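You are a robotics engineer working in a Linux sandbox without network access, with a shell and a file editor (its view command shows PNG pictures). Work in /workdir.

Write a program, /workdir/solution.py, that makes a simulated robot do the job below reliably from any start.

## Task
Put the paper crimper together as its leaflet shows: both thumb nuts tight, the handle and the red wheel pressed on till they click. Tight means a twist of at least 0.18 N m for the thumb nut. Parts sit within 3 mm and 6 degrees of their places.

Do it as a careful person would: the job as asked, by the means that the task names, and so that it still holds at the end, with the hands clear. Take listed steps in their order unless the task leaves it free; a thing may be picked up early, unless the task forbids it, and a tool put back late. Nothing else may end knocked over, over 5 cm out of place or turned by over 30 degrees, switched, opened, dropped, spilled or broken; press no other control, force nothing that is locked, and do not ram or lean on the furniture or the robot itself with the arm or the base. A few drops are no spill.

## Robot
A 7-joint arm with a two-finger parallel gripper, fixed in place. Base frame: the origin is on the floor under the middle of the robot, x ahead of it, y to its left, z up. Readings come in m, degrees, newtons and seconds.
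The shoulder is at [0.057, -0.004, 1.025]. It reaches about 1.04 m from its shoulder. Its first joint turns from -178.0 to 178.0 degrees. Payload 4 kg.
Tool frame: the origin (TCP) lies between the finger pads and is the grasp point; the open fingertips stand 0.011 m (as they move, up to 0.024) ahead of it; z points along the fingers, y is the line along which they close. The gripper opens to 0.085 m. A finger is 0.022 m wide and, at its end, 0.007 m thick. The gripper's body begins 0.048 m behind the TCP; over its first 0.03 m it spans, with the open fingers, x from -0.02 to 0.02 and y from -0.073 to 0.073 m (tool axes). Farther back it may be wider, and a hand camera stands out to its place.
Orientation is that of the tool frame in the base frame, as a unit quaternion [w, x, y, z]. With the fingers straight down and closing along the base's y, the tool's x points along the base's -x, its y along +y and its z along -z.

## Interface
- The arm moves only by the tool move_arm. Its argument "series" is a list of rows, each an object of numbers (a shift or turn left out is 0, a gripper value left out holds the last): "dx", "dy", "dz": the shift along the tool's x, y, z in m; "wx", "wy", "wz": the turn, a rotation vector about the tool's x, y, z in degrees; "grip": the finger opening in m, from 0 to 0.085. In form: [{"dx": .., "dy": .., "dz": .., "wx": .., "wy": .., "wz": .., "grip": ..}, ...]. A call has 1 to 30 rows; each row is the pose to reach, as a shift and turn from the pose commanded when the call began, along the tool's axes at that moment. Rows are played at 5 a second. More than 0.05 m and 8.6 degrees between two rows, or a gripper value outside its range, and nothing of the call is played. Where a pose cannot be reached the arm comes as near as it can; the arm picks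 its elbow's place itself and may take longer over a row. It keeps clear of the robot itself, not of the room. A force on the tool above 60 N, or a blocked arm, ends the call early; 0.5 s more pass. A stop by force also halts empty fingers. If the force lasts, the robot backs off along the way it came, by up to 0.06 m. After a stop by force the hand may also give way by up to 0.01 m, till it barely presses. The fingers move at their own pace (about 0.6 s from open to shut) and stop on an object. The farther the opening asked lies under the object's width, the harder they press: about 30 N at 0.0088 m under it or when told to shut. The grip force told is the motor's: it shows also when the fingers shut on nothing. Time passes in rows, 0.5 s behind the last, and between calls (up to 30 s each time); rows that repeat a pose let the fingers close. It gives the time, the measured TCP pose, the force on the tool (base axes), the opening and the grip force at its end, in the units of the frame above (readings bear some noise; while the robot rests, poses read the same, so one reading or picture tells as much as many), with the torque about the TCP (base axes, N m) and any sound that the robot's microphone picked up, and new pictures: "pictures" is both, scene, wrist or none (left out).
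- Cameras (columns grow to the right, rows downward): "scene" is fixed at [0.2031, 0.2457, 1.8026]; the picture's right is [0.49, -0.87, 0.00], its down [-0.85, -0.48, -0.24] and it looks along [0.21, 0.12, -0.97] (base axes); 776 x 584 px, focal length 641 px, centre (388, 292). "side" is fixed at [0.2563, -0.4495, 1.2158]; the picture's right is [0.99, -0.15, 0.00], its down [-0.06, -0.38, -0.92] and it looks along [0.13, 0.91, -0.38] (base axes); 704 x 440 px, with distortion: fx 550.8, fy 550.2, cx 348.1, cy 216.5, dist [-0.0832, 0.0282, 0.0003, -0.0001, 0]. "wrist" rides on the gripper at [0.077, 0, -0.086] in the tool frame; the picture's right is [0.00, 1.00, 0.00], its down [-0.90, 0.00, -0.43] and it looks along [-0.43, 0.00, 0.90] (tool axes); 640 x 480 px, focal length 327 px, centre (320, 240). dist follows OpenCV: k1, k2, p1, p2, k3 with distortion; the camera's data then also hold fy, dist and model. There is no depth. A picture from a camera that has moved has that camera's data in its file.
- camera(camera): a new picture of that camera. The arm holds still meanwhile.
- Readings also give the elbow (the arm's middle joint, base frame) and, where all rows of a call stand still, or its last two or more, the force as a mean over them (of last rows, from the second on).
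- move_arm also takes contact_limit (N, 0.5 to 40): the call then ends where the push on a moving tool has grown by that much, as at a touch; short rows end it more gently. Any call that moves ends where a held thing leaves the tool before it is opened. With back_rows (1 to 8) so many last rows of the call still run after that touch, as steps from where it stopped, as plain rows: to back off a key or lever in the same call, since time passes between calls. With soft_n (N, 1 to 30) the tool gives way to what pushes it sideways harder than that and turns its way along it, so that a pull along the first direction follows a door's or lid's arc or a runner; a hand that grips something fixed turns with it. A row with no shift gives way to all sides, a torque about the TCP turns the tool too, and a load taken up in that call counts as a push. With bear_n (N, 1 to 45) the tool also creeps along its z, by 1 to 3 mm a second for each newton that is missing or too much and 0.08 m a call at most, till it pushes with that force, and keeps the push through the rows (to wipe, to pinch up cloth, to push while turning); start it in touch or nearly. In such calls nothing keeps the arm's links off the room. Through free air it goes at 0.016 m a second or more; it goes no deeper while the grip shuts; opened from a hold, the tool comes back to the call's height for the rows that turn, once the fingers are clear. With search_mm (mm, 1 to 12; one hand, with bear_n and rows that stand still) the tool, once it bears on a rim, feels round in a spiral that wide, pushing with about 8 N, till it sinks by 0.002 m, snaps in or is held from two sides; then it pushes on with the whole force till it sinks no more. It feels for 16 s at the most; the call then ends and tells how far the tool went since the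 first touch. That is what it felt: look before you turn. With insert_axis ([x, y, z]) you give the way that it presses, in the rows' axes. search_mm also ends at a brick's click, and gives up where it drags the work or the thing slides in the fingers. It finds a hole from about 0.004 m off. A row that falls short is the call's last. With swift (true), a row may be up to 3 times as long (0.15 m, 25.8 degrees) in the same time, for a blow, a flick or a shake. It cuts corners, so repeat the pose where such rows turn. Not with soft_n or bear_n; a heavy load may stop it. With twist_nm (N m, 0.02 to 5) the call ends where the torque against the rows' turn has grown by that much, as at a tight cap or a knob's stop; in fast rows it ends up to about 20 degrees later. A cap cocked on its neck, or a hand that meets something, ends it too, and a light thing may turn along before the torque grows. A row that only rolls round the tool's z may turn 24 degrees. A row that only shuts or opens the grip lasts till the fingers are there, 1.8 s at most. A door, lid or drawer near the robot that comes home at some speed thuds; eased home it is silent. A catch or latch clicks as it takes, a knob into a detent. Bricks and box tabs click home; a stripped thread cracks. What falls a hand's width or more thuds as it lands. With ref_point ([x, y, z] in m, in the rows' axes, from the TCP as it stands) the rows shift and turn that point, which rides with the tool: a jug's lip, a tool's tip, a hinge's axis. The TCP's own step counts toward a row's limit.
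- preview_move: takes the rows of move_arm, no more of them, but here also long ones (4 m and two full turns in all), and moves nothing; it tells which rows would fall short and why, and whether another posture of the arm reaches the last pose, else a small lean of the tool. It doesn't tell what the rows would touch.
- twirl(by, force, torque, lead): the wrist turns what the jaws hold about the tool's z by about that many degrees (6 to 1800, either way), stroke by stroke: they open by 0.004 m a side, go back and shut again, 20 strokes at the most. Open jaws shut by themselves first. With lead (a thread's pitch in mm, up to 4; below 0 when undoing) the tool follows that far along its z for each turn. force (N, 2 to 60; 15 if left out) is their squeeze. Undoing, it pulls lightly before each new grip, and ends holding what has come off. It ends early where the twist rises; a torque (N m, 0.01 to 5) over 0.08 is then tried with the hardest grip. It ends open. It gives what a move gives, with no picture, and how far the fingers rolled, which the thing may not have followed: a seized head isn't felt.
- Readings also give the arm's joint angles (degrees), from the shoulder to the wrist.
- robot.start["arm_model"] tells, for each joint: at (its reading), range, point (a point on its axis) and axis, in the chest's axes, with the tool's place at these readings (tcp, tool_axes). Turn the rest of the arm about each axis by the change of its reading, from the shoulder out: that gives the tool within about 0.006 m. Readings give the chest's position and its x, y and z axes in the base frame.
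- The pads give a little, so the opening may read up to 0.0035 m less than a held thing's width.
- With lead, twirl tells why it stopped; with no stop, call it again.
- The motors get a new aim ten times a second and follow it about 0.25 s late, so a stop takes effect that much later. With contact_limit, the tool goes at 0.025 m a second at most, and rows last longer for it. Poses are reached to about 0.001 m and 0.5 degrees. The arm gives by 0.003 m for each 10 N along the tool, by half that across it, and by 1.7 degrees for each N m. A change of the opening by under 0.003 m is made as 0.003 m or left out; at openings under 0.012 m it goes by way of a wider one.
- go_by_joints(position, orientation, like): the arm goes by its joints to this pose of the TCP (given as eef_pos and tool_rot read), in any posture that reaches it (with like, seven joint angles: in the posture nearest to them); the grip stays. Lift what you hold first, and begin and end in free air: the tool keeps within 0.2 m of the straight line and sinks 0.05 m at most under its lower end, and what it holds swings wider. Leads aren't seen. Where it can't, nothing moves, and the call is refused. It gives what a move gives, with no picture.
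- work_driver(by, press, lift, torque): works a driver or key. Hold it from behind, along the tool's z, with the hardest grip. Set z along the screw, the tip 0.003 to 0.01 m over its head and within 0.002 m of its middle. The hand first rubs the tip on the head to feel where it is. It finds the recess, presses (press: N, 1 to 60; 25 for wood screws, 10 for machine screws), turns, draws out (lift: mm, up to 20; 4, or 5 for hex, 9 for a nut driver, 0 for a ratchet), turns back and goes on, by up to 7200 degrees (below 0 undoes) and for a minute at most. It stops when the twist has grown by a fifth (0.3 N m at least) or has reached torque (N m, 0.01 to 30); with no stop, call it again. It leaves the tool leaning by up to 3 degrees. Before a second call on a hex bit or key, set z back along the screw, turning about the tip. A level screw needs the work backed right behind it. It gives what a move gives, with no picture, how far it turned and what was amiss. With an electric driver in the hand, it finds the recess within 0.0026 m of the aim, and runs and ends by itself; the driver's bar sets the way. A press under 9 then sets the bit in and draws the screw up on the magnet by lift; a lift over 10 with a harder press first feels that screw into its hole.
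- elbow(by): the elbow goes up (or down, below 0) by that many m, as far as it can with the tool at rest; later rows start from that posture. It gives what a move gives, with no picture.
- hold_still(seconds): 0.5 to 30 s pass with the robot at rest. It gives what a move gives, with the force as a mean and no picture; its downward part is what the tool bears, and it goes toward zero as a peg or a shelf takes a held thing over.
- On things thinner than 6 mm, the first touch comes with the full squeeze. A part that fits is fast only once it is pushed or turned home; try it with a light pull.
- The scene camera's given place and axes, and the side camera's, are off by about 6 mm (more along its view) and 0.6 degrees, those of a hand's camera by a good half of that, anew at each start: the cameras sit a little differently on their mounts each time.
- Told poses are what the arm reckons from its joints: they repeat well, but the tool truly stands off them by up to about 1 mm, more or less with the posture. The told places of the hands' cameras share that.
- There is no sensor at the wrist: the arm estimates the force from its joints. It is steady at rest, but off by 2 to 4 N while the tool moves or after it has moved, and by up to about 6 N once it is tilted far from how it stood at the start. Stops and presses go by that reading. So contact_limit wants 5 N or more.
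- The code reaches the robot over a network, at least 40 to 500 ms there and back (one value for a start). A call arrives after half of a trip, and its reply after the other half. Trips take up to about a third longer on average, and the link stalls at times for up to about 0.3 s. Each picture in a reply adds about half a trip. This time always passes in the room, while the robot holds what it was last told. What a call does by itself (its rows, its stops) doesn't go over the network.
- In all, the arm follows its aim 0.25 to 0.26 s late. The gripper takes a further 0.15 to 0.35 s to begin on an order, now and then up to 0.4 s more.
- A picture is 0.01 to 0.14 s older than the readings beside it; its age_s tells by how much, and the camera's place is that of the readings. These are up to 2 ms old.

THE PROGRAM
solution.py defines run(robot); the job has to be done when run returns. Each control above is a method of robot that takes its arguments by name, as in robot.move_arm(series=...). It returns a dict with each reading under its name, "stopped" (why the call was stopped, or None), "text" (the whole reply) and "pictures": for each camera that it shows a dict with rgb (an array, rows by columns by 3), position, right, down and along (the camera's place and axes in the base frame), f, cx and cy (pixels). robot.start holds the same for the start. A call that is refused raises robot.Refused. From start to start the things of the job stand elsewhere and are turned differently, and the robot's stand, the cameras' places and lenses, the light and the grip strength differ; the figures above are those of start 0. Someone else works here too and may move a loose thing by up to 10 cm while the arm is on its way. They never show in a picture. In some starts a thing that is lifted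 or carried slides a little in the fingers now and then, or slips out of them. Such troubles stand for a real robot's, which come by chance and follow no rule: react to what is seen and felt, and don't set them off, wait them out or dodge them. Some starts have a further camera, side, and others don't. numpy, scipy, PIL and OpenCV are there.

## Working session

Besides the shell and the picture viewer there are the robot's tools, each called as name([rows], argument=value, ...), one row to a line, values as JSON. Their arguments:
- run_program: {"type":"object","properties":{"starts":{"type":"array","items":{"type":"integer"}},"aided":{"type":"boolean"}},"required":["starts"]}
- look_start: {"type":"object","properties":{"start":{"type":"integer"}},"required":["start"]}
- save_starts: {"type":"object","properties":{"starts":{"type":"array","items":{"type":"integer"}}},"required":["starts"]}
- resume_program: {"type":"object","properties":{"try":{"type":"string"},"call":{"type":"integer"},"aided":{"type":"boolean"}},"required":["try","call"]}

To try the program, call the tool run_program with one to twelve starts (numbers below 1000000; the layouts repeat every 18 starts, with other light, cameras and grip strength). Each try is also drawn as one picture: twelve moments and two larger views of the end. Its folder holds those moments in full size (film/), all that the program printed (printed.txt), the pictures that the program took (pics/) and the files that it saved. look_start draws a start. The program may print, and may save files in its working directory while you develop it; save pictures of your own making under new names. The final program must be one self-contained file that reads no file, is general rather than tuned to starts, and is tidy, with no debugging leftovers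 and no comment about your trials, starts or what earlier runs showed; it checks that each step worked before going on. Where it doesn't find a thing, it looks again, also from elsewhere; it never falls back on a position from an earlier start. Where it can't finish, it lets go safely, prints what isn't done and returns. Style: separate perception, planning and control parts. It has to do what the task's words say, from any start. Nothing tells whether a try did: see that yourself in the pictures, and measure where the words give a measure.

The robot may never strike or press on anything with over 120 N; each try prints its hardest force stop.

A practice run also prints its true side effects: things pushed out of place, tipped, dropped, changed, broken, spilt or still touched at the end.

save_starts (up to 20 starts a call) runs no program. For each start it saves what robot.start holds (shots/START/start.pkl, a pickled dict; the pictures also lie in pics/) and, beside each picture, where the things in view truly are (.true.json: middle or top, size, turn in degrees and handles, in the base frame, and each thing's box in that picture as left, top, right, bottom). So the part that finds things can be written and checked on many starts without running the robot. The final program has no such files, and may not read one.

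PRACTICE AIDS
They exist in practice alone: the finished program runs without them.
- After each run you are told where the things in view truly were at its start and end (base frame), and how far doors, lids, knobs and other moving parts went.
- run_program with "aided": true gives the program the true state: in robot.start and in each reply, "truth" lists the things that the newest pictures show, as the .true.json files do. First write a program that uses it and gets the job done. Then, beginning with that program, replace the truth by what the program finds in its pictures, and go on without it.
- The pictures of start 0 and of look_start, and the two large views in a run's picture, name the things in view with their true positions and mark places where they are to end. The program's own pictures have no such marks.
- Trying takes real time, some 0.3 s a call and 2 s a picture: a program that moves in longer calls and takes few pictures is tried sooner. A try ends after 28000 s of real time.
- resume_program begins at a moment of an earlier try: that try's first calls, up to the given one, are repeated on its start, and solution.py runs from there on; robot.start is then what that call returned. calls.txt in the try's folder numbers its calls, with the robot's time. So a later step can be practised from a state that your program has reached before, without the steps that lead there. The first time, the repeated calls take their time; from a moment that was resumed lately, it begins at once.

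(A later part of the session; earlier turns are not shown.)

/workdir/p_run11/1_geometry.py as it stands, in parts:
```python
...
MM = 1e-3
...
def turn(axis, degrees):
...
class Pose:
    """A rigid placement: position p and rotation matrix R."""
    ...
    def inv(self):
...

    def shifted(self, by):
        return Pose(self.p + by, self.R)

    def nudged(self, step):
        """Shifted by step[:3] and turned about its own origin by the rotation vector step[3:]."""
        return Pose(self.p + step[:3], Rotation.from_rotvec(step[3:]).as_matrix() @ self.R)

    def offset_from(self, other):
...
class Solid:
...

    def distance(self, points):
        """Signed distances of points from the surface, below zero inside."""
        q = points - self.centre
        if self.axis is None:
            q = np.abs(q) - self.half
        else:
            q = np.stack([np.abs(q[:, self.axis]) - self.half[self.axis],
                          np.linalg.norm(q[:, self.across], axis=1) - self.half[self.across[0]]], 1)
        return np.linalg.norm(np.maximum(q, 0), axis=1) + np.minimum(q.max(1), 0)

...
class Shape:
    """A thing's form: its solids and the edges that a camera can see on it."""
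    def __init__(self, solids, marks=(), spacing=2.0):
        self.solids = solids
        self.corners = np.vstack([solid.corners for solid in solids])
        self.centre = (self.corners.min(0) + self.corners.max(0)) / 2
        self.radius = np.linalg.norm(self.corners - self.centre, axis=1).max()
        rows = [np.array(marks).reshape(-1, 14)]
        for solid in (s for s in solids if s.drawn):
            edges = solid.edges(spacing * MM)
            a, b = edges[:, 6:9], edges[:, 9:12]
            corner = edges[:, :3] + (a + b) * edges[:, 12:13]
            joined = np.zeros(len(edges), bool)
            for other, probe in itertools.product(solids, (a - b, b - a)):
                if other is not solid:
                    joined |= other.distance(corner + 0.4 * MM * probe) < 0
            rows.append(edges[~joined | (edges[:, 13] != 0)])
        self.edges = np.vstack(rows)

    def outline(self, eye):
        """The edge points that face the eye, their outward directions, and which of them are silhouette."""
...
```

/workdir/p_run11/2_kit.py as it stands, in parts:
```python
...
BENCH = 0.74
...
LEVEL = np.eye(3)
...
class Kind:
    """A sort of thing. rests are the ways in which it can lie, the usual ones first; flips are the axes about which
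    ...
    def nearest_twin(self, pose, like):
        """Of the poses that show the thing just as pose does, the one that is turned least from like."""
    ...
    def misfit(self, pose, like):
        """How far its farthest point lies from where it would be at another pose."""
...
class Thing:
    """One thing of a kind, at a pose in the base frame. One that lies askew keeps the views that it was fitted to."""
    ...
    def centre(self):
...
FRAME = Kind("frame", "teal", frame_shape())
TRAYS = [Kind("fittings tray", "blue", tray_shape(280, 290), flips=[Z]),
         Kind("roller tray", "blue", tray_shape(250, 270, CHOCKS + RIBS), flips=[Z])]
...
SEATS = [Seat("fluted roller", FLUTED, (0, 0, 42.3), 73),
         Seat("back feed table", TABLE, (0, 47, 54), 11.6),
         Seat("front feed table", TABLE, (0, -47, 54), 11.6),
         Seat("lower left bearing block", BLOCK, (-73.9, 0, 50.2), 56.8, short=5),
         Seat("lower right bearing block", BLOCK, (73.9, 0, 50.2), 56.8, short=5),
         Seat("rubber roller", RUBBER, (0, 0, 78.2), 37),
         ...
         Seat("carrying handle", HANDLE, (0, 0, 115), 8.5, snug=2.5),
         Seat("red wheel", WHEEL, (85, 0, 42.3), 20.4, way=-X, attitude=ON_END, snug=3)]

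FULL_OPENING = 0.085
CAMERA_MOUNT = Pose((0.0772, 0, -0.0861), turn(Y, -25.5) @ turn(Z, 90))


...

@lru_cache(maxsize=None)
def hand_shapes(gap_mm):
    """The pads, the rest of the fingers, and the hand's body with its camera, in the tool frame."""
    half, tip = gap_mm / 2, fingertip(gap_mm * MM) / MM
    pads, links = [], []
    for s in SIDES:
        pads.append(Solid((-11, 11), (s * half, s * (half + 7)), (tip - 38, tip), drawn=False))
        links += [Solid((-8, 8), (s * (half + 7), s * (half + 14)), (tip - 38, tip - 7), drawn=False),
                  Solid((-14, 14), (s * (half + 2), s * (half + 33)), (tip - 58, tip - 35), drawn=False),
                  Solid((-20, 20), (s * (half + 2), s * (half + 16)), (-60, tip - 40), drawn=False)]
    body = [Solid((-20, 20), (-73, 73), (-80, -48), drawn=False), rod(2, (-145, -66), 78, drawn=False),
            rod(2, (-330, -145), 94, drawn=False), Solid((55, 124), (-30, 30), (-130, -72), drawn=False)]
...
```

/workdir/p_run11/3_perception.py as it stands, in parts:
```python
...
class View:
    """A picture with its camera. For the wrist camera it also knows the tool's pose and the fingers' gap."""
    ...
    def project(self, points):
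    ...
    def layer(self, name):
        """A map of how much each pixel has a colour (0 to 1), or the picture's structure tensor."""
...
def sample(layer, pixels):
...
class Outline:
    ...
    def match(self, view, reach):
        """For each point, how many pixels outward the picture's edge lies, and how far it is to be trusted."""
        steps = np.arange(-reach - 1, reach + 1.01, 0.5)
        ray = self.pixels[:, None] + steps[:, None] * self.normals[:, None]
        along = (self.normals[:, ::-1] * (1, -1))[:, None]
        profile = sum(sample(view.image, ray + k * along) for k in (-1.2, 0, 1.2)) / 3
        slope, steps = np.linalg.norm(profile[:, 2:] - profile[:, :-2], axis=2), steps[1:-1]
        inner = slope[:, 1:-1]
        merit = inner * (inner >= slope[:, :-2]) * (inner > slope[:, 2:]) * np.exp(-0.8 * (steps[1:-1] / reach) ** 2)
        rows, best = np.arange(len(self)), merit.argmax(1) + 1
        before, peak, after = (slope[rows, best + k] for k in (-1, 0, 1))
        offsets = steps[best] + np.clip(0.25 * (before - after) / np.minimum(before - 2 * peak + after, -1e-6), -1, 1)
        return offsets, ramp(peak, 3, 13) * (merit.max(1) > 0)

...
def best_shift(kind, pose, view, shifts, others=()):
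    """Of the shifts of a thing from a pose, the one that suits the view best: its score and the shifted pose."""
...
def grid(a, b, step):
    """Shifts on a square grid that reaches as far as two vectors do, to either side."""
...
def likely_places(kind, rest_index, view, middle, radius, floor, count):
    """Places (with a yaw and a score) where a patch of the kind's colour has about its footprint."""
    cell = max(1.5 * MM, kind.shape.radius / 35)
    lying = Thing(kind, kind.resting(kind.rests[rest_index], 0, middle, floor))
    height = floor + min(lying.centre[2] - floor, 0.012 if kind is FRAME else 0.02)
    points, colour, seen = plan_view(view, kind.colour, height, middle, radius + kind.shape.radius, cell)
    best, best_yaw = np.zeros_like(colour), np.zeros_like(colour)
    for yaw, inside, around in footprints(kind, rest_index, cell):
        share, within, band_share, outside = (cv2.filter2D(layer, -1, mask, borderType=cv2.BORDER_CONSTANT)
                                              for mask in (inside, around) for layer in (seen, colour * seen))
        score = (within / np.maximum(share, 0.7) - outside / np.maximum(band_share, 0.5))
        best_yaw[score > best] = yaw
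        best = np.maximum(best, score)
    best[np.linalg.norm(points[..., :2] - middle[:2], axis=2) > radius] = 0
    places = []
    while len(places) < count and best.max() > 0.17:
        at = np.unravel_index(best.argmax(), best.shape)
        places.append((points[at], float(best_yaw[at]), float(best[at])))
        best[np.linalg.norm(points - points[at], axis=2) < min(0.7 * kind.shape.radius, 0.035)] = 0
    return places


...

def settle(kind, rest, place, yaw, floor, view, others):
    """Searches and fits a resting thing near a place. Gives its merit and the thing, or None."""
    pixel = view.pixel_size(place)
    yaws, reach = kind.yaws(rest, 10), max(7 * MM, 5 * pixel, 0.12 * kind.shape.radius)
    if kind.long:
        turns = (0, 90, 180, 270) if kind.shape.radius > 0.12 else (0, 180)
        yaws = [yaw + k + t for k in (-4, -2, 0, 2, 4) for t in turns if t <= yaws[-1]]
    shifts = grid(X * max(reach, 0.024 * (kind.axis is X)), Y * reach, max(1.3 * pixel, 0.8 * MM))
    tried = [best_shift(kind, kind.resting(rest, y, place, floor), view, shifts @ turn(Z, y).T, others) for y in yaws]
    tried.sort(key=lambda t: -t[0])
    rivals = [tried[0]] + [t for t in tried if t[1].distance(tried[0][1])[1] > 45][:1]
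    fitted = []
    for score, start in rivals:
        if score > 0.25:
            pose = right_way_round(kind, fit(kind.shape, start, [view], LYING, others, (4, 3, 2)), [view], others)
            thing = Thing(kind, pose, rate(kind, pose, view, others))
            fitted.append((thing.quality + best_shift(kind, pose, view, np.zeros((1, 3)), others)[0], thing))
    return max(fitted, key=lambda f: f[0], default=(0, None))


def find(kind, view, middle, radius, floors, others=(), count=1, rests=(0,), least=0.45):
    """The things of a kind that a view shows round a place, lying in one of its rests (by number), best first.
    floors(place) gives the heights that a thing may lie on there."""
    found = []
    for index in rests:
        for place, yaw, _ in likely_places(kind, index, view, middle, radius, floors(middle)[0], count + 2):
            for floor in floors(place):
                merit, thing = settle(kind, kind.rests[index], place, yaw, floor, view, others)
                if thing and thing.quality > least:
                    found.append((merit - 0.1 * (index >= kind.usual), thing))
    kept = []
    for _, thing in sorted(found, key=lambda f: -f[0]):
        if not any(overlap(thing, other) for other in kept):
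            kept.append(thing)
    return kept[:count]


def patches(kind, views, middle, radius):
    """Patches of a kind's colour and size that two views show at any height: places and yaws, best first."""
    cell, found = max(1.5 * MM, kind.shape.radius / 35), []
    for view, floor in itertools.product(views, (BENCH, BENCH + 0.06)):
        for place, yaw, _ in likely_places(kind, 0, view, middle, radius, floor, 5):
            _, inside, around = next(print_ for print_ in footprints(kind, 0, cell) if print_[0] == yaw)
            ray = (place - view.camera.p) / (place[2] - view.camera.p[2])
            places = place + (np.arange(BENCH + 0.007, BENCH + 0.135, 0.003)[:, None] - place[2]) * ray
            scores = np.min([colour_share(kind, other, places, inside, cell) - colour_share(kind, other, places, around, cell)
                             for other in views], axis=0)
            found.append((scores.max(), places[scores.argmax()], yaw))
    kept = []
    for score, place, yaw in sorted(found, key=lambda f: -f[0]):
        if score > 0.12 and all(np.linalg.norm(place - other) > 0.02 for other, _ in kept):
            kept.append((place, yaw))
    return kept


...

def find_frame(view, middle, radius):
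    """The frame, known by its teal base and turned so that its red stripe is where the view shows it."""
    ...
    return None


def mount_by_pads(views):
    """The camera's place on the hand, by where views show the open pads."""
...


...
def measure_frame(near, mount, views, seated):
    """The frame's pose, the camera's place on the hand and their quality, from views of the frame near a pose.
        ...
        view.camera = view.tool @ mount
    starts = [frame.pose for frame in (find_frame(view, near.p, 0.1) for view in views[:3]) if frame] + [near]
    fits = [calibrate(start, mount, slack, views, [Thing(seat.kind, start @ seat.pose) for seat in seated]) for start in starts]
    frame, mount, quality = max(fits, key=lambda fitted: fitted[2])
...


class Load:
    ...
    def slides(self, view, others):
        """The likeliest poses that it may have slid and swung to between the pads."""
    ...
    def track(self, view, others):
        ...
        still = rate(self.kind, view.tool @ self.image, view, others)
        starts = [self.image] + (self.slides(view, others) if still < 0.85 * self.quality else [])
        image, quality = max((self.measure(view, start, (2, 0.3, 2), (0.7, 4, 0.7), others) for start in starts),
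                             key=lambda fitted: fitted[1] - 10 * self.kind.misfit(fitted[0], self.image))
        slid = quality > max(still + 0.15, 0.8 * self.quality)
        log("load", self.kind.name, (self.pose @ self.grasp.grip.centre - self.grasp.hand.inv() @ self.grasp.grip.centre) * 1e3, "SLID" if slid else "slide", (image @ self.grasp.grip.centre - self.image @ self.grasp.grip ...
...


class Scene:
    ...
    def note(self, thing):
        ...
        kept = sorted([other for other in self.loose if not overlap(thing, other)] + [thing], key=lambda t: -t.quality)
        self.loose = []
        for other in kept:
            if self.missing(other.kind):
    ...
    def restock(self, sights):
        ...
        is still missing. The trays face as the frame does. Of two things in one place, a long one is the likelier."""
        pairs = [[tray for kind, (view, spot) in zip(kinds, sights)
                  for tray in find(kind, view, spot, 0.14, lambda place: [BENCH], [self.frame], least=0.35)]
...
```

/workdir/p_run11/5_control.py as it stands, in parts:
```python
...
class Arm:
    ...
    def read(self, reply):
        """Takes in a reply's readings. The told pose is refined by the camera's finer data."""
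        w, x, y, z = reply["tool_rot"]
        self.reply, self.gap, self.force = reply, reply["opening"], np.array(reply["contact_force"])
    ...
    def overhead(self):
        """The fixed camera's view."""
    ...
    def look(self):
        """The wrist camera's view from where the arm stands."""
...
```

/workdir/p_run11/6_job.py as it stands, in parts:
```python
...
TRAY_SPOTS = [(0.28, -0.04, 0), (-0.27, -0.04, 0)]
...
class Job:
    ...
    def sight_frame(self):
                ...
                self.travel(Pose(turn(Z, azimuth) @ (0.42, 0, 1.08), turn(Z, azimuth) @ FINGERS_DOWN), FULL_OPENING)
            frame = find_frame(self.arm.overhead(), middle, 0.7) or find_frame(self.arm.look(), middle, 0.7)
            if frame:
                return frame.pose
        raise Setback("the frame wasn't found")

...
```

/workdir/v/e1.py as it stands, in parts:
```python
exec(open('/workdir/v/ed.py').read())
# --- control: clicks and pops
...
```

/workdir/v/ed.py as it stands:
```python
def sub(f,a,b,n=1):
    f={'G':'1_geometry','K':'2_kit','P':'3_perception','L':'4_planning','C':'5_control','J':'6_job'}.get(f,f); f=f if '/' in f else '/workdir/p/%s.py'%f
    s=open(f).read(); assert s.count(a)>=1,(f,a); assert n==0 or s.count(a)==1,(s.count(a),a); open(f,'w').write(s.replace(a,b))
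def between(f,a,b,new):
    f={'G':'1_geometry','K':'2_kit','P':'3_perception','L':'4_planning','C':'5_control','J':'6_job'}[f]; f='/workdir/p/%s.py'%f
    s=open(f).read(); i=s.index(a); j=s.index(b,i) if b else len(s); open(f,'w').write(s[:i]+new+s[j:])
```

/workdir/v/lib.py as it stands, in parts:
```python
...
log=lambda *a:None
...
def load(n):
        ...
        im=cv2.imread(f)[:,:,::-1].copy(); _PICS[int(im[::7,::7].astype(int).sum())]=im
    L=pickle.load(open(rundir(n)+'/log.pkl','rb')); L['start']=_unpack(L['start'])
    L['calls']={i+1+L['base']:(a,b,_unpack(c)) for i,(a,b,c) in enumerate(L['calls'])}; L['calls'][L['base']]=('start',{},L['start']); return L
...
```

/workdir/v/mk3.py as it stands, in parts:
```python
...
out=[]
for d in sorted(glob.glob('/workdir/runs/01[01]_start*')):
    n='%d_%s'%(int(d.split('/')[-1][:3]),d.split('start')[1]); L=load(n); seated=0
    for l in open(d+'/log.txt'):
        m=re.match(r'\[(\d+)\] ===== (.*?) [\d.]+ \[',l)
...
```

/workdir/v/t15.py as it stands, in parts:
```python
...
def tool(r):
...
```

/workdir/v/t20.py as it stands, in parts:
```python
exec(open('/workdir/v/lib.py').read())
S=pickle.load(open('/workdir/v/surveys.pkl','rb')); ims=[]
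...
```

View /workdir/v/a.png

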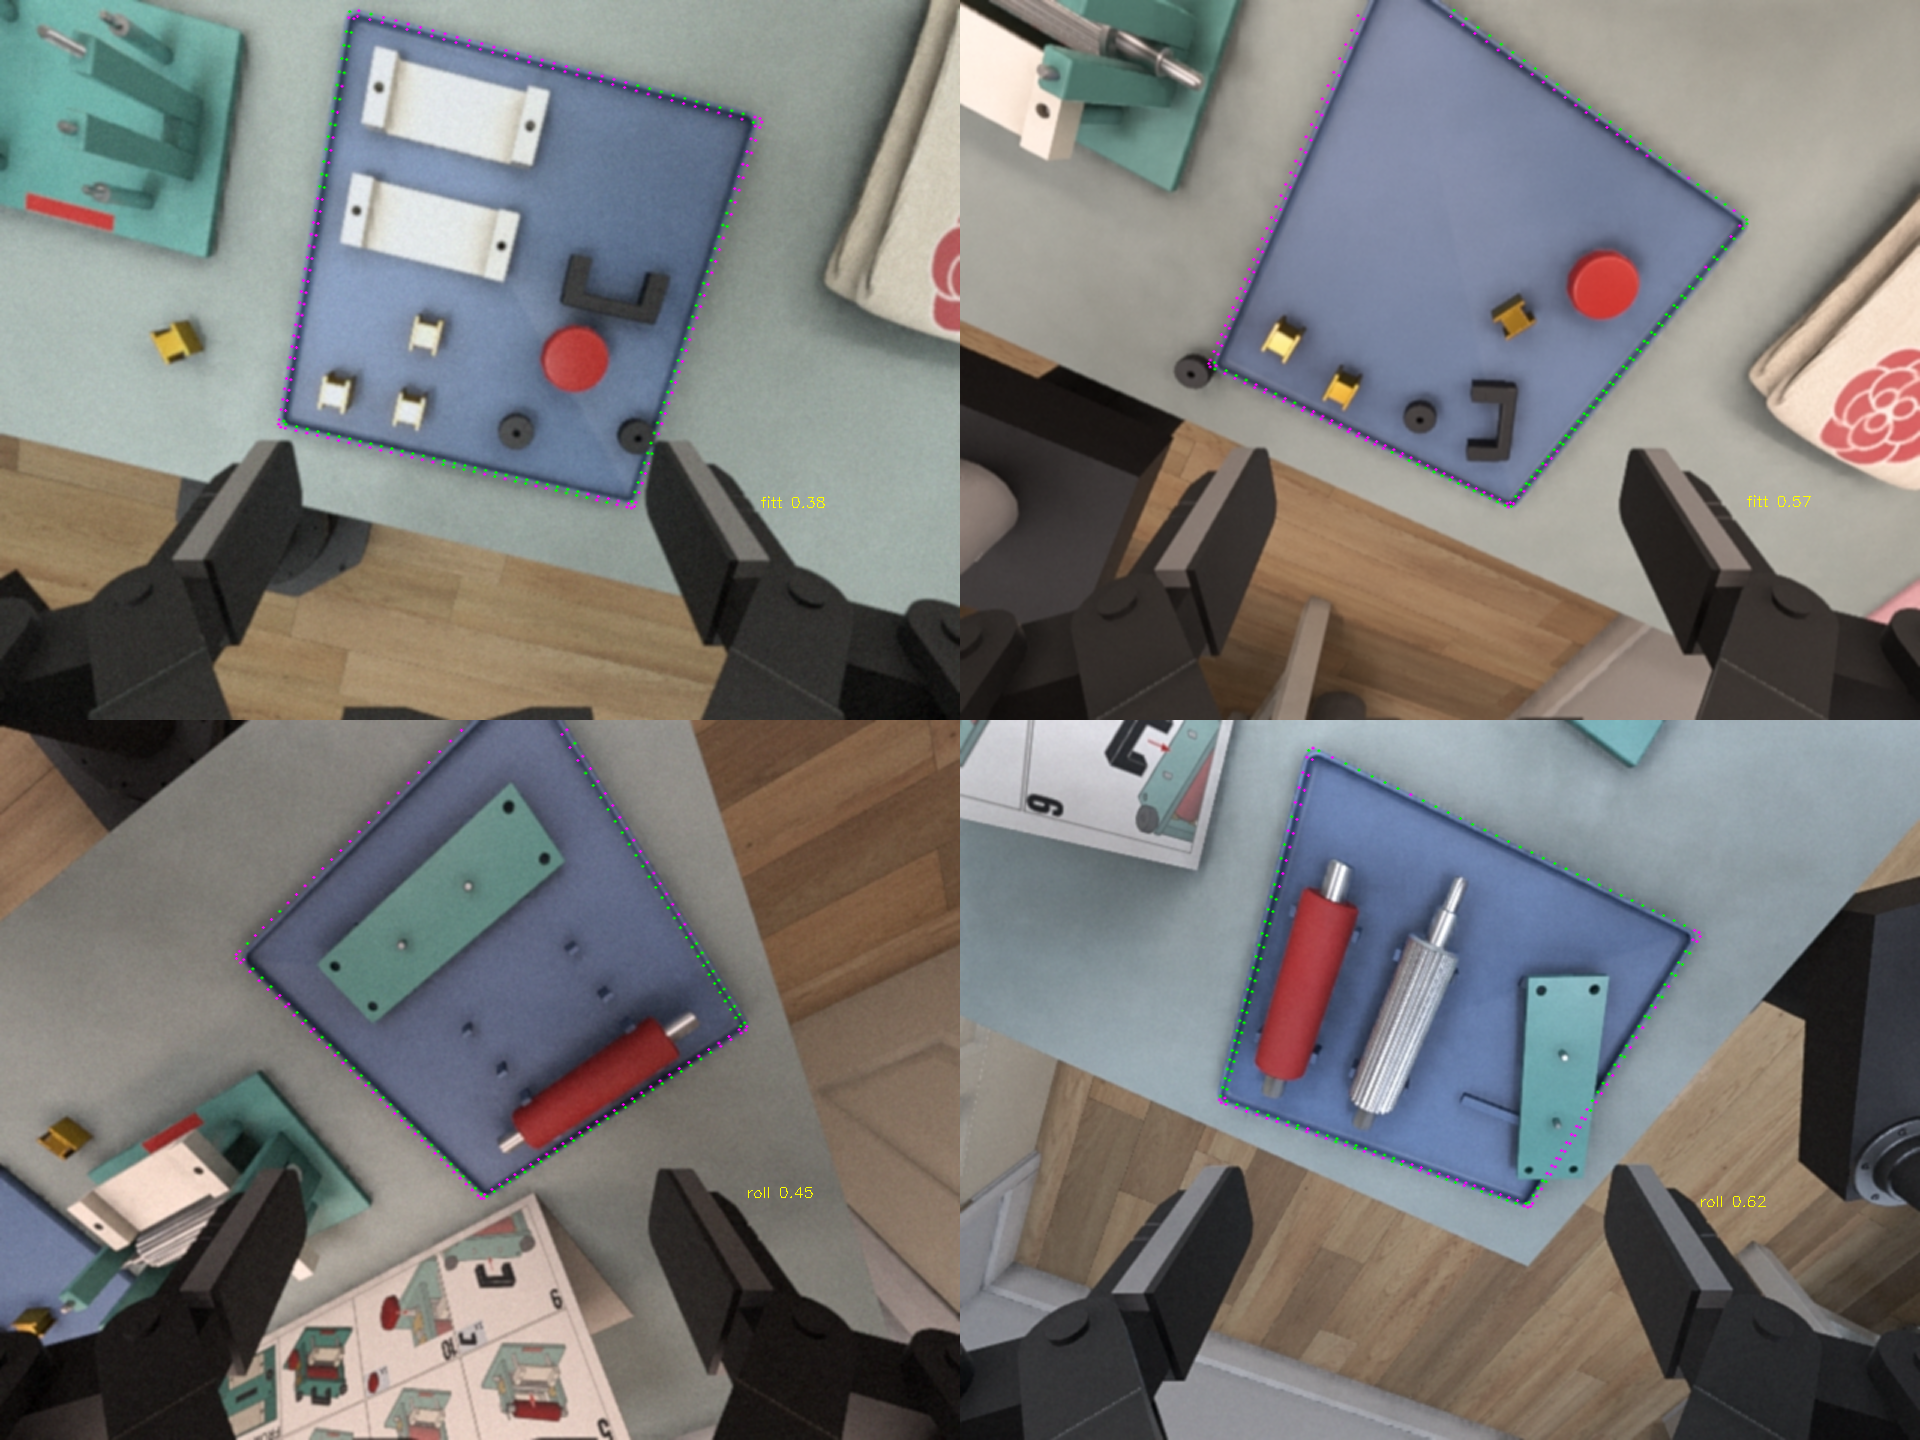

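```bash
cd /workdir && cat > v/t21.py <<'E'
"true slides in the fingers against what was tracked"
exec(open('/workdir/v/lib.py').read())
import re
for d in sorted(glob.glob('/workdir/runs/01[01]_start*')):
    n='%d_%s'%(int(d.split('/')[-1][:3]),d.split('start')[1]); L=pickle.load(open(d+'/log.pkl','rb'))
    def inhand(i,name):
        r=L['calls'][i-1][2]; w,x,y,z=r['tool_rot']; tool=Pose(r['eef_pos'],Rotation.from_quat([x,y,z,w]).as_matrix())
        c=[t for t in r.get('truth',[]) if t['name']==name]
        if not c: return None
        t=min(c,key=lambda t:np.linalg.norm(tool.p-t['centre'])); return (tool.inv()@np.array(t['centre']))*1e3,t['tilt']
    for l in open(d+'/log.txt'):
        i=int(l[1:l.index(']')])
        if ' hover ' in l: name=' '.join(l.split()[2:4])
        if ' closed ' in l: ref=inhand(i,name); was=False
        if ' enter ' in l: was=True
        if ' load ' in l and not was:
            now=inhand(i,name)
            if ref and now and ('SLID' in l or np.linalg.norm(now[0]-ref[0])>2.2): print(n,i,name,'true',(now[0]-ref[0]).round(1),'tilt',now[1],'|',re.sub(' +',' ',l[l.lower().index('slid'):].strip()))
E
OMP_NUM_THREADS=1 python3 v/t21.py
```

```text
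10_1 211 bridge plate true [-0.7 -0.2  4.7] tilt 1 | SLID [-0.26 -0.01 3.79] [-0. 0.31 -0.25] q [0.95 0.29 0.88]
10_1 212 bridge plate true [-0.9 -0.3  4.2] tilt 0 | slide [ 0.02 -0. -0.06] [-0.03 0.03 -0.01] q [0.95 0.89 0.89]
10_12 101 bearing block true [0.3 0.3 1.7] tilt 1 | SLID [0.69 0.21 1.08] [-0.83 2.82 -0.71] q [0.87 0.46 0.87]
10_12 102 bearing block true [ 0.1 -0.2  2.4] tilt 2 | slide [-0.24 0.03 0.37] [-0.31 0.07 -0.05] q [0.87 0.82 0.83]
10_15 110 bearing block true [-0.  -0.2  1.4] tilt 2 | SLID [-0.12 0.03 2.55] [ 0.38 4.11 -0.11] q [0.89 0.6 0.95]
10_16 44 fluted roller true [-0.5 -0.1  2.2] tilt 90 | slide [-0.06 0.12 1.44] [-0. 0.87 0.05] q [0.88 0.77 0.86]
10_16 45 fluted roller true [ 0.2 -0.1  2.4] tilt 90 | slide [0.04 0.14 2.14] [-0. 0.1 0.06] q [0.88 0.75 0.89]
10_16 82 bearing block true [1.7 0.5 2.4] tilt 6 | SLID [ 0.73 -0.06 2.85] [-0.26 5.93 -0.05] q [0.9 0.43 0.92]
10_16 83 bearing block true [0.9 0.4 2.1] tilt 0 | slide [ 0.2 -0.02 -0.45] [-0.02 -0.85 -0.5 ] q [0.9 0.84 0.82]
10_16 128 bridge plate true [0.2 0.7 3.8] tilt 1 | SLID [-0.4 -0.05 3.38] [ 0.01 0.23 -0.07] q [0.95 0.24 0.96]
10_16 129 bridge plate true [0.  0.7 3.7] tilt 0 | slide [ 0. -0.01 -0.01] [-0. 0.01 -0.02] q [0.95 0.95 0.95]
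10_17 15 fluted roller true [0.1 0.3 0.5] tilt 90 | SLID [ 0.81 0.11 -0.58] [ 0. -0.04 -0.02] q [0.68 0.72 0.88]
10_17 156 carrying handle true [0.  0.1 3.4] tilt 0 | SLID [-0.14 0.04 3.49] [ 0.15 -0.11 0.16] q [0.81 0.45 0.92]
10_17 157 carrying handle true [ 0.1 -0.2  3.7] tilt 0 | slide [-0.02 0.02 0.05] [0.04 0.09 0.05] q [0.81 0.91 0.91]
11_201 110 thumb nut true [-0.1 -0.  -2. ] tilt 1 | SLID [-0.12 -0.06 -1.46] [-0.04 0.92 0.01] q [0.77 0.42 0.9 ]
11_201 169 turning wheel true [-0.5  0.5  0.1] tilt 90 | SLID [-0.76 -0.06 0.04] [-0.02 20.11 -0.02] q [0.84 0.71 0.87]
11_209 70 bearing block true [ 0.1 -0.8 -0.5] tilt 1 | SLID [ 0.55 -0.04 0.25] [ 0.11 3.68 -0.1 ] q [0.86 0.7 0.87]
11_211 176 carrying handle true [-0.  -0.3  2.5] tilt 0 | SLID [0.08 0.03 2.74] [ 0.14 -0.19 -0.11] q [0.79 0.48 0.87]
11_211 177 carrying handle true [ 0.2 -0.3  3. ] tilt 0 | slide [-0.01 0.01 0.04] [0.02 0.04 0.01] q [0.79 0.86 0.86]
```

```bash
cd /workdir && cat > v/e2.py <<'E'
exec(open('/workdir/v/ed.py').read())
sub('P','self.slides(view, others) if still < 0.85 * self.quality','self.slides(view, others) if still < 0.75 * self.quality')
sub('P','slid = quality > max(still + 0.15, 0.8 * self.quality)','slid = quality > max(still + 0.15 + 10 * self.kind.misfit(image, self.image), 0.8 * self.quality)')
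E
python3 v/e2.py; cat > v/t22.py <<'E'
exec(open('/workdir/v/lib.py').read())
S=pickle.load(open('/workdir/v/surveys.pkl','rb'))
for o in S:
  if (o['n'],o['i']) in (('11_210',7),('11_211',111),('11_211',103),('10_13',6)):
    mount=CAMERA_MOUNT.nudged(o['mount']); V=[View(p,mount,g) for p,g in o['pics']]; fr=Thing(FRAME,Pose(o['frame'][0],turn(Z,o['frame'][1])))
    print(o['n'],{k:(t['centre'],t['yaw']) for k,t in o['T'].items()})
    for v in V[3:]:
        spot=min(fr.pose@TRAY_SPOTS,key=lambda s:np.linalg.norm(s-(v.camera.p+v.camera.R[:,2]*(BENCH-v.camera.p[2])/v.camera.R[2,2])))
        for kind in TRAYS:
            for place,yaw,s in likely_places(kind,0,v,spot,.14,BENCH,3)[:2]:
                m,t=settle(kind,LEVEL,place,yaw,BENCH,v,[fr]); print('  ',kind.name,place[:2]*1e3,yaw,round(s,2),'->',round(m,2),t and (t.centre[:2]*1e3,round(t.pose.yaw),round(t.quality,2)))
E
OMP_NUM_THREADS=1 python3 v/t22.py; grep "seen.*tray" runs/011_start211/log.txt
```

```text
10_13 {'crimper frame': ([0.375, 0.46, 0.804], -45.0), 'roller tray': ([0.156, 0.628, 0.751], -48.0), 'fittings tray': ([0.554, 0.196, 0.746], -41.0)}
   fittings tray [138.27 634.74] 132.0 0.54 -> 0.94 (array([140.86, 640.4 ]), -138, 0.24)
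   fittings tray [167.07 611.7 ] 42.0 0.52 -> 1.17 (array([164.44, 610.32]), 42, 0.36)
   roller tray [150.28 628.49] 132.0 0.61 -> 1.82 (array([156.9 , 630.74]), 132, 0.62)
   roller tray [166.09 596.89] 42.0 0.5 -> 1.64 (array([158.5 , 628.59]), 132, 0.52)
   fittings tray [556.38 194.38] 138.0 0.74 -> 1.71 (array([554.53, 194.53]), 139, 0.41)
   fittings tray [521.81 200.14] 48.0 0.62 -> 1.58 (array([552.23, 198.13]), 140, 0.45)
   roller tray [550.12 192.57] 48.0 0.74 -> 0.95 (array([559.1 , 177.58]), 139, 0.19)
   roller tray [534.32 160.97] 60.0 0.57 -> 0.84 (array([539.3 , 179.07]), 54, 0.28)
11_210 {'fittings tray': ([0.704, 0.22, 0.746], -44.0), 'crimper frame': ([0.516, 0.46, 0.804], -45.0), 'roller tray': ([0.292, 0.631, 0.751], -47.0)}
   fittings tray [279.06 651.93] 42.0 0.55 -> 1.2 (array([272.38, 644.77]), 42, 0.38)
   fittings tray [290.58 617.37] 132.0 0.54 -> 1.07 (array([294.23, 612.59]), 132, 0.33)
   roller tray [291.08 633.66] 132.0 0.62 -> 1.8 (array([291.7 , 631.58]), 133, 0.53)
   roller tray [275.28 665.26] 42.0 0.53 -> 1.27 (array([277.71, 635.54]), 43, 0.52)
   fittings tray [703.05 223.21] 138.0 0.7 -> 1.76 (array([703.9 , 221.86]), 136, 0.51)
   fittings tray [714.57 188.64] 48.0 0.59 -> 1.64 (array([706.25, 219.64]), 136, 0.56)
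   roller tray [706.83 213.66] 138.0 0.69 -> 1.4 (array([688.11, 208.17]), -134, 0.53)
   roller tray [691.03 245.26] 42.0 0.53 -> 1.47 (array([714.09, 235.46]), 46, 0.67)
11_211 {'roller tray': ([0.156, 0.628, 0.751], -48.0), 'crimper frame': ([0.375, 0.46, 0.804], -45.0), 'fittings tray': ([0.554, 0.196, 0.746], -41.0)}
   fittings tray [138.9  634.57] 132.0 0.72 -> 0.91 (array([140.84, 639.98]), -138, 0.2)
   fittings tray [167.71 611.52] 42.0 0.7 -> 1.15 (array([165.08, 608.9 ]), 42, 0.35)
   roller tray [150.92 628.31] 132.0 0.8 -> 1.67 (array([157.02, 628.51]), 132, 0.47)
   roller tray [135.12 659.92] 42.0 0.71 -> 1.06 (array([147.76, 638.67]), 133, 0.29)
   fittings tray [556.31 193.5 ] 138.0 0.91 -> 1.71 (array([554.74, 196.58]), 139, 0.46)
   fittings tray [521.74 199.26] 48.0 0.77 -> 1.73 (array([554.27, 197.2 ]), 139, 0.51)
   roller tray [550.05 202.23] 138.0 0.94 -> 1.32 (array([543.77, 181.42]), -130, 0.44)
   roller tray [565.86 170.63] 48.0 0.73 -> 1.31 (array([544.42, 180.8 ]), 48, 0.43)
11_211 {'roller tray': ([0.156, 0.628, 0.751], -48.0), 'crimper frame': ([0.375, 0.46, 0.804], -45.0), 'fittings tray': ([0.554, 0.196, 0.746], -41.0)}
   fittings tray [138.48 634.17] 132.0 0.72 -> 0.88 (array([141.01, 640.38]), -138, 0.21)
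   fittings tray [167.29 611.13] 42.0 0.69 -> 1.12 (array([167.01, 609.38]), 41, 0.35)
   roller tray [150.5  627.91] 132.0 0.81 -> 1.69 (array([156.95, 628.68]), 132, 0.47)
   roller tray [134.7  659.52] 42.0 0.71 -> 1.07 (array([147.66, 638.79]), 132, 0.28)
   fittings tray [557.11 194.33] 138.0 0.91 -> 1.71 (array([554.53, 196.75]), 139, 0.47)
   fittings tray [522.54 200.09] 48.0 0.78 -> 1.62 (array([553.77, 197.14]), 140, 0.45)
   roller tray [550.85 203.05] 138.0 0.93 -> 1.33 (array([543.75, 181.95]), -130, 0.46)
   roller tray [566.66 171.45] 48.0 0.74 -> 1.29 (array([544.58, 180.47]), 48, 0.41)
[6]   seen roller tray [157.34 629.08 752.08] -48 [0. 0. 1.] 0.54
[6]   seen fittings tray [553.92 197.48 746.35] -41 [ 0. -0.  1.] 0.5
[95]   seen roller tray [156.68 628.63 752.35] -48 [0. 0. 1.] 0.48
[95]   seen fittings tray [554.33 196.58 746.45] -41 [ 0. -0.  1.] 0.44
[103]   seen roller tray [157.03 628.51 752.24] -48 [0. 0. 1.] 0.47
[103]   seen fittings tray [554.34 197.12 746.3 ] -41 [ 0. -0.  1.] 0.49
[111]   seen fittings tray [164.85 607.67 745.92] 42 [-0. -0.  1.] 0.38
[111]   seen roller tray [566.18 208.23 751.77] -131 [-0.  0.  1.] 0.68
```

```bash
cd /workdir && cat > v/e3.py <<'E'
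exec(open('/workdir/v/ed.py').read())
# trays by merit
sub('P','''            fitted.append((thing.quality + best_shift(kind, pose, view, np.zeros((1, 3)), others)[0], thing))
''','''            fitted.append((merit(thing, view, others), thing))
''')
sub('P','''def settle(kind, rest''','''def merit(thing, view, others):
    """A thing's quality together with how well its colour stands out along its outline."""
    return thing.quality + best_shift(thing.kind, thing.pose, view, np.zeros((1, 3)), others)[0]


def settle(kind, rest''')
sub('P','''                merit, thing = settle(kind, kind.rests[index], place, yaw, floor, view, others)
                if thing and thing.quality > least:
                    found.append((merit - 0.1 * (index >= kind.usual), thing))''','''                score, thing = settle(kind, kind.rests[index], place, yaw, floor, view, others)
                if thing and thing.quality > least:
                    found.append((score - 0.1 * (index >= kind.usual), thing))''')
sub('P','''        merit = inner * (inner >= slope[:, :-2]) * (inner > slope[:, 2:]) * np.exp(-0.8 * (steps[1:-1] / reach) ** 2)
        rows, best = np.arange(len(self)), merit.argmax(1) + 1''','''        peaks = inner * (inner >= slope[:, :-2]) * (inner > slope[:, 2:]) * np.exp(-0.8 * (steps[1:-1] / reach) ** 2)
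        rows, best = np.arange(len(self)), peaks.argmax(1) + 1''')
sub('P','(merit.max(1) > 0)','(peaks.max(1) > 0)')
between('P','        pairs = [[tray','        self.loose = []\n        for index','''        pairs = [[(tray, merit(tray, view, [self.frame])) for kind, (view, spot) in zip(kinds, sights)
                  for tray in find(kind, view, spot, 0.14, on_bench, [self.frame], least=0.25)]
                 for kinds in itertools.permutations(TRAYS)]
        self.trays = [Thing(tray.kind, tray.kind.nearest_twin(tray.pose, self.frame.pose), tray.quality)
                      for tray, _ in max(pairs, key=lambda pair: sum(score for _, score in pair))]
''')
sub('P','''def patches(kind''','''def on_bench(_):
    return [BENCH]


def patches(kind''')
# the frame with its parts
sub('G','''        self.solids = solids
''','''        self.solids, self.marks = solids, marks
''')
sub('G','''    def distance(self, points):
        """Signed''','''    def shifted(self, by):
        moved = copy.copy(self)
        moved.centre, moved.corners = self.centre + by, self.corners + by
        return moved

    def distance(self, points):
        """Signed''')
sub('K','''FULL_OPENING = 0.085
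''','''

@lru_cache(maxsize=None)
def assembly(count):
    """The frame with so many of its upright parts on it, as one thing."""
    parts = [solid.shifted(seat.pose.p) for seat in SEATS[:count] for solid in seat.kind.shape.solids]
    return Kind(FRAME.name, FRAME.colour, Shape(FRAME.shape.solids + parts, FRAME.shape.marks, spacing=3))


FULL_OPENING = 0.085
''')
sub('K','snug=3)]\n\n\n\n@lru','snug=3)]\n\n\n@lru') if 'snug=3)]\n\n\n\n@lru' in open('/workdir/p/2_kit.py').read() else None
between('P','def find_frame(','def mount_by_pads','''def find_frame(view, middle, radius, seated):
    """The frame with its seated parts, known by its teal base and turned so that its red stripe is where the view
    shows it."""
    for frame in find(assembly(len(seated)), view, middle, radius, on_bench, count=2, least=0.3):
        for flip in (LEVEL, turn(Z, 180)):
            pose = frame.pose @ Pose(R=flip)
            stripe = pose @ (np.array([(x, y, 12) for x in range(-24, 25, 6) for y in (-70, -66)]) * MM)
            if sample(view.layer("red"), view.project(stripe)).mean() > 0.35:
                return pose
    return None


def frame_near(near, view, seated):
    """The pose, within a hand's breadth of another, at which a view shows the frame with its seated parts best."""
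    kind, shifts = assembly(len(seated)), grid(0.06 * X, 0.06 * Y, 2 * MM)
    tried = [best_shift(kind, Pose(near.p, turn(Z, near.yaw + yaw)), view, shifts) for yaw in range(-18, 19, 3)]
    return max(tried, key=lambda t: t[0])[1]


''')
sub('P','''    starts = [frame.pose for frame in (find_frame(view, near.p, 0.1) for view in views[:3]) if frame] + [near]
''','''    starts = [frame_near(near, view, seated) for view in views[:3]] + [near]
''')
sub('P','(0.012 if kind is FRAME else 0.02)','X') if 0 else None
sub('P','0.012 if kind is FRAME else 0.02','0.012 if kind.colour == "teal" else 0.02')
sub('J','''            frame = find_frame(self.arm.overhead(), middle, 0.7) or find_frame(self.arm.look(), middle, 0.7)
            if frame:
                return frame.pose
''','''            for camera in (self.arm.overhead, self.arm.look):
                pose = find_frame(camera(), middle, 0.7, self.scene.seated)
                if pose:
                    return pose
''')
E
python3 v/e3.py; cat > v/t23.py <<'E'
"frame re-finding from displaced guesses"
exec(open('/workdir/v/lib.py').read())
from multiprocessing import Pool
S=pickle.load(open('/workdir/v/surveys.pkl','rb'))
def one(k):
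    o=S[k]; rng=np.random.default_rng(k); t0=time.process_time(); mount=CAMERA_MOUNT.nudged(o['mount']); V=[View(p,mount,g) for p,g in o['pics']]; u=o['T'].get('crimper frame')
    if not u: return
    T=Pose(u['centre'][:2]+[BENCH],turn(Z,u['yaw'])); near=T.nudged(np.r_[rng.uniform(-.05,.05,2),0,0,0,np.radians(rng.uniform(-15,15))]); seated=SEATS[:o['seated']]
    p,m,q=measure_frame(near,mount if o['i']>8 else CAMERA_MOUNT,V,seated); e=p.distance(T); s=''
    each=[round(frame_near(near,v,seated).distance(T)[0]*1e3) for v in V[:3]]
    if o['scene']:
        f=find_frame(View(o['scene']),np.array([.3,.1,BENCH]),.7,seated); s=f and np.array(f.distance(T))*(1e3,1)
    w=[(lambda f:f and round(f.distance(T)[0]*1e3))(find_frame(v,np.array([.3,.1,BENCH]),.7,seated)) for v in V[:3]] if o['seated']>2 else ''
    print(o['n'],o['i'],o['seated'],'%.1f %.1f q%.2f'%(e[0]*1e3,e[1],q),each,s,w,'%.0fs'%(time.process_time()-t0),flush=True)
Pool(2).map(one,range(len(S)),1)
E
export OMP_NUM_THREADS=1; python3 v/t19.py | cut -c1-60 | awk 'NR==1 || /11_21[01]/'; python3 v/t23.py
```

```text
114 err pct [1.55 2.37 2.8 ] q [0.48 0.54 0.6 ] t 2.45622456
10_1 12 0 1.3 0.1 q0.84 [1, 1, 3]   6s
10_1 6 0 1.1 0.1 q0.84 [1, 3, 3] None  10s
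10_1 59 1 1.2 0.1 q0.83 [0, 3, 2]   6s
10_1 82 2 1.2 0.1 q0.84 [1, 1, 1]   6s
10_1 112 4 1.2 0.2 q0.79 [2, 2, 2]  [None, None, None] 17s
10_1 140 5 1.3 0.1 q0.79 [2, 2, 2]  [None, None, None] 17s
10_1 148 6 1.2 0.1 q0.80 [2, 0, 0]  [None, None, None] 18s
10_1 173 7 1.5 0.2 q0.80 [2, 2, 2]  [None, None, None] 18s
10_11 7 0 0.5 0.2 q0.85 [2, 1, 1] [5.54 0.63]  10s
10_1 186 7 1.4 0.1 q0.82 [1, 1, 1]  [None, None, None] 19s
10_11 70 5 0.5 0.2 q0.81 [1, 1, 1]  [None, None, None] 19s
10_11 87 5 0.4 0.2 q0.81 [1, 1, 1]  [None, None, None] 19s
10_11 103 5 0.4 0.1 q0.80 [2, 1, 1]  [None, None, None] 20s
10_11 126 7 1.0 0.2 q0.78 [2, 1, 1]  [None, None, None] 21s
10_12 7 0 0.6 0.1 q0.90 [1, 1, 1] [13.3   0.38]  10s
10_12 13 0 0.6 0.1 q0.90 [2, 2, 2]   6s
10_12 71 2 0.5 0.1 q0.90 [2, 1, 1]   6s
10_12 84 2 0.5 0.1 q0.91 [1, 1, 2]   6s
10_13 6 0 0.8 0.1 q0.84 [1, 1, 1] [6.36 0.07]  10s
10_13 12 0 0.8 0.1 q0.85 [2, 2, 0]   6s
10_12 140 7 0.6 0.1 q0.88 [0, 0, 0]  [None, None, None] 20s
10_13 67 2 0.7 0.0 q0.83 [1, 1, 1]   6s
10_14 6 0 1.0 0.1 q0.84 [2, 1, 1] [8.77 0.08]  10s
10_15 7 0 0.3 0.1 q0.91 [1, 1, 1] [3.98 0.48]  10s
10_14 53 4 1.0 0.3 q0.79 [2, 2, 2]  [None, None, None] 18s
10_15 13 0 0.3 0.0 q0.90 [0, 0, 0]   6s
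10_16 6 0 1.4 0.1 q0.89 [2, 1, 1] [15.55  0.06]  10s
10_15 75 3 0.2 0.2 q0.86 [2, 1, 1]  [None, None, None] 18s
10_16 12 0 1.2 0.1 q0.87 [1, 1, 1]   5s
10_17 7 0 1.0 0.1 q0.89 [1, 1, 1] [3.99 0.16]  10s
10_3 7 0 0.4 0.0 q0.86 [1, 1, 1] [8.49 0.31]  9s
10_3 14 0 0.3 0.0 q0.87 [1, 1, 2]   5s
10_6 6 0 0.8 0.1 q0.89 [1, 1, 1] None  10s
10_7 6 0 1.2 0.1 q0.87 [2, 2, 2] [8.99 0.04]  10s
10_8 6 0 0.4 0.1 q0.87 [2, 0, 0] [10.72  0.06]  10s
10_7 80 7 1.3 0.2 q0.80 [2, 2, 1]  [None, None, None] 19s
10_8 81 7 0.4 0.3 q0.81 [0, 0, 0]  [None, None, None] 21s
10_8 92 7 0.5 0.4 q0.82 [0, 0, 0]  [None, None, None] 21s
11_199 6 0 1.4 0.0 q0.87 [1, 1, 1] [2.89 0.57]  10s
11_200 7 0 0.6 0.0 q0.86 [0, 0, 0] [10.76  0.69]  10s
11_201 7 0 1.8 0.0 q0.81 [3, 2, 2] [5.46 0.1 ]  10s
11_200 44 3 0.8 0.0 q0.83 [1, 2, 1]  [None, None, None] 18s
11_201 53 4 2.3 0.2 q0.81 [2, 2, 3]  [None, None, None] 17s
11_201 192 12 2.3 0.2 q0.72 [2, 2, 2]  [None, None, None] 23s
11_202 6 0 0.7 0.1 q0.87 [0, 0, 0] None  10s
11_203 25 1 1.3 0.1 q0.82 [1, 2, 2]   6s
11_203 7 0 1.4 0.1 q0.82 [1, 1, 1] [10.76  0.2 ]  10s
11_207 7 0 1.0 0.1 q0.87 [1, 3, 1] None  10s
11_208 6 0 1.1 0.2 q0.87 [1, 1, 1] None  10s
11_209 7 0 2.0 0.2 q0.85 [3, 2, 2] [8.48 0.09]  10s
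11_210 7 0 0.8 0.1 q0.84 [2, 2, 2] [10.9   0.62]  10s
11_210 127 10 1.7 0.3 q0.77 [1, 2, 2]  [None, None, None] 22s
11_210 133 10 1.7 0.3 q0.73 [1, 1, 1] [11.21  0.41] [None, None, None] 26s
11_211 6 0 0.9 0.0 q0.81 [0, 0, 0] [9.88 0.06]  11s
11_210 139 10 1.8 0.2 q0.75 [1, 2, 1]  [None, None, None] 22s
11_211 95 8 1.1 0.1 q0.78 [1, 1, 1]  [None, None, None] 21s
11_211 103 8 0.8 0.1 q0.76 [1, 1, 1]  [None, None, None] 21s
11_214 6 0 0.7 0.1 q0.85 [1, 1, 1] [14.37  0.55]  9s
11_211 111 8 0.9 0.1 q0.78 [1, 1, 1]  [None, None, None] 21s
11_216 7 0 0.7 0.1 q0.86 [1, 1, 1] [7.99 0.26]  10s
```

```bash
cd /workdir && cat > v/t24.py <<'E'
exec(open('/workdir/v/lib.py').read())
S=pickle.load(open('/workdir/v/surveys.pkl','rb'))
for o in S:
  if (o['n'],o['i']) in (('11_210',133),('11_211',111),('10_15',75),('10_1',6)):
    mount=CAMERA_MOUNT.nudged(o['mount']); V=[View(p,mount,g) for p,g in o['pics']]; u=o['T']['crimper frame']; k=assembly(o['seated'])
    print(o['n'],o['seated'],u['centre'])
    for v in V[:4]:
        P=likely_places(k,0,v,np.array([.3,.1,BENCH]),.7,BENCH,4)
        print('  ',[(((p-u['centre'])[:2]*1e3).round(),y,round(s,2)) for p,y,s in P[:3]],[(((t.pose.p-u['centre'])[:2]*1e3).round(),round(t.pose.yaw),round(t.quality,2)) for t in find(k,v,np.array([.3,.1,BENCH]),.7,on_bench,count=2,least=.3)])
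E
OMP_NUM_THREADS=1 python3 v/t24.py
```

```text
10_1 0 [0.375, 0.46, 0.804]
   [(array([-13.,  14.]), 132.0, 0.68), (array([22., 14.]), 144.0, 0.6), (array([  3., -21.]), 138.0, 0.55)] [(array([-2.,  1.]), -45, 0.86)]
   [(array([ 3., -2.]), 138.0, 0.54), (array([38., 14.]), 120.0, 0.4), (array([ 7., 33.]), 150.0, 0.38)] [(array([-1.,  0.]), -45, 0.85)]
   [(array([-1., -2.]), 138.0, 0.7), (array([ 26., -25.]), 108.0, 0.6), (array([34., 10.]), 120.0, 0.56)] [(array([-0.,  0.]), -45, 0.88)]
   [(array([-5., -2.]), 132.0, 0.68), (array([-32., -25.]), 132.0, 0.54), (array([  3., -37.]), 114.0, 0.49)] [(array([ 1., -0.]), -45, 0.81)]
10_15 3 [0.304, 0.46, 0.804]
   [(array([-76.,  60.]), 336.0, 0.26), (array([-76.,  96.]), 114.0, 0.25), (array([-108.,   76.]), 156.0, 0.24)] [(array([-104.,  105.]), 134, 0.44)]
   [(array([-272.,  120.]), 156.0, 0.37), (array([-228.,  152.]), 120.0, 0.37), (array([-292.,   88.]), 300.0, 0.36)] []
   [(array([-296.,   96.]), 120.0, 0.36), (array([-272.,  124.]), 156.0, 0.35), (array([-240.,  108.]), 276.0, 0.35)] []
   [(array([-252.,  112.]), 156.0, 0.31), (array([-292.,   92.]), 120.0, 0.31), (array([-224.,  136.]), 120.0, 0.31)] []
11_210 10 [0.506, 0.476, 0.804]
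   [(array([-5., 21.]), 126.0, 0.51), (array([-21., -11.]), 138.0, 0.46), (array([-37.,  37.]), 96.0, 0.45)] [(array([-0.,  1.]), -45, 0.71)]
   [(array([-1.,  1.]), 132.0, 0.57), (array([-17., -31.]), 330.0, 0.48), (array([15., 33.]), 144.0, 0.45)] [(array([-1.,  1.]), -45, 0.72)]
   [(array([ 31., -39.]), 348.0, 0.49), (array([27., -3.]), 150.0, 0.48), (array([-9., -7.]), 132.0, 0.44)] [(array([0., 0.]), -45, 0.87)]
   [(array([23.,  9.]), 324.0, 0.6), (array([-9., -7.]), 120.0, 0.52), (array([-1., 37.]), 156.0, 0.49)] [(array([1., 0.]), -45, 0.82)]
11_211 8 [0.375, 0.46, 0.804]
   [(array([-271.,   48.]), 228.0, 0.38), (array([-239.,   64.]), 72.0, 0.37), (array([-203.,   92.]), 294.0, 0.35)] []
   [(array([-223.,  152.]), 144.0, 0.42), (array([-251.,  128.]), 108.0, 0.41), (array([-255.,   92.]), 306.0, 0.39)] []
   [(array([-79.,  64.]), 156.0, 0.2), (array([-79., 100.]), 120.0, 0.2), (array([-111.,   84.]), 150.0, 0.19)] []
   [(array([-3., 12.]), 324.0, 0.47), (array([-35.,  -4.]), 228.0, 0.45), (array([-7., 48.]), 54.0, 0.43)] [(array([2., 0.]), 135, 0.8)]
```

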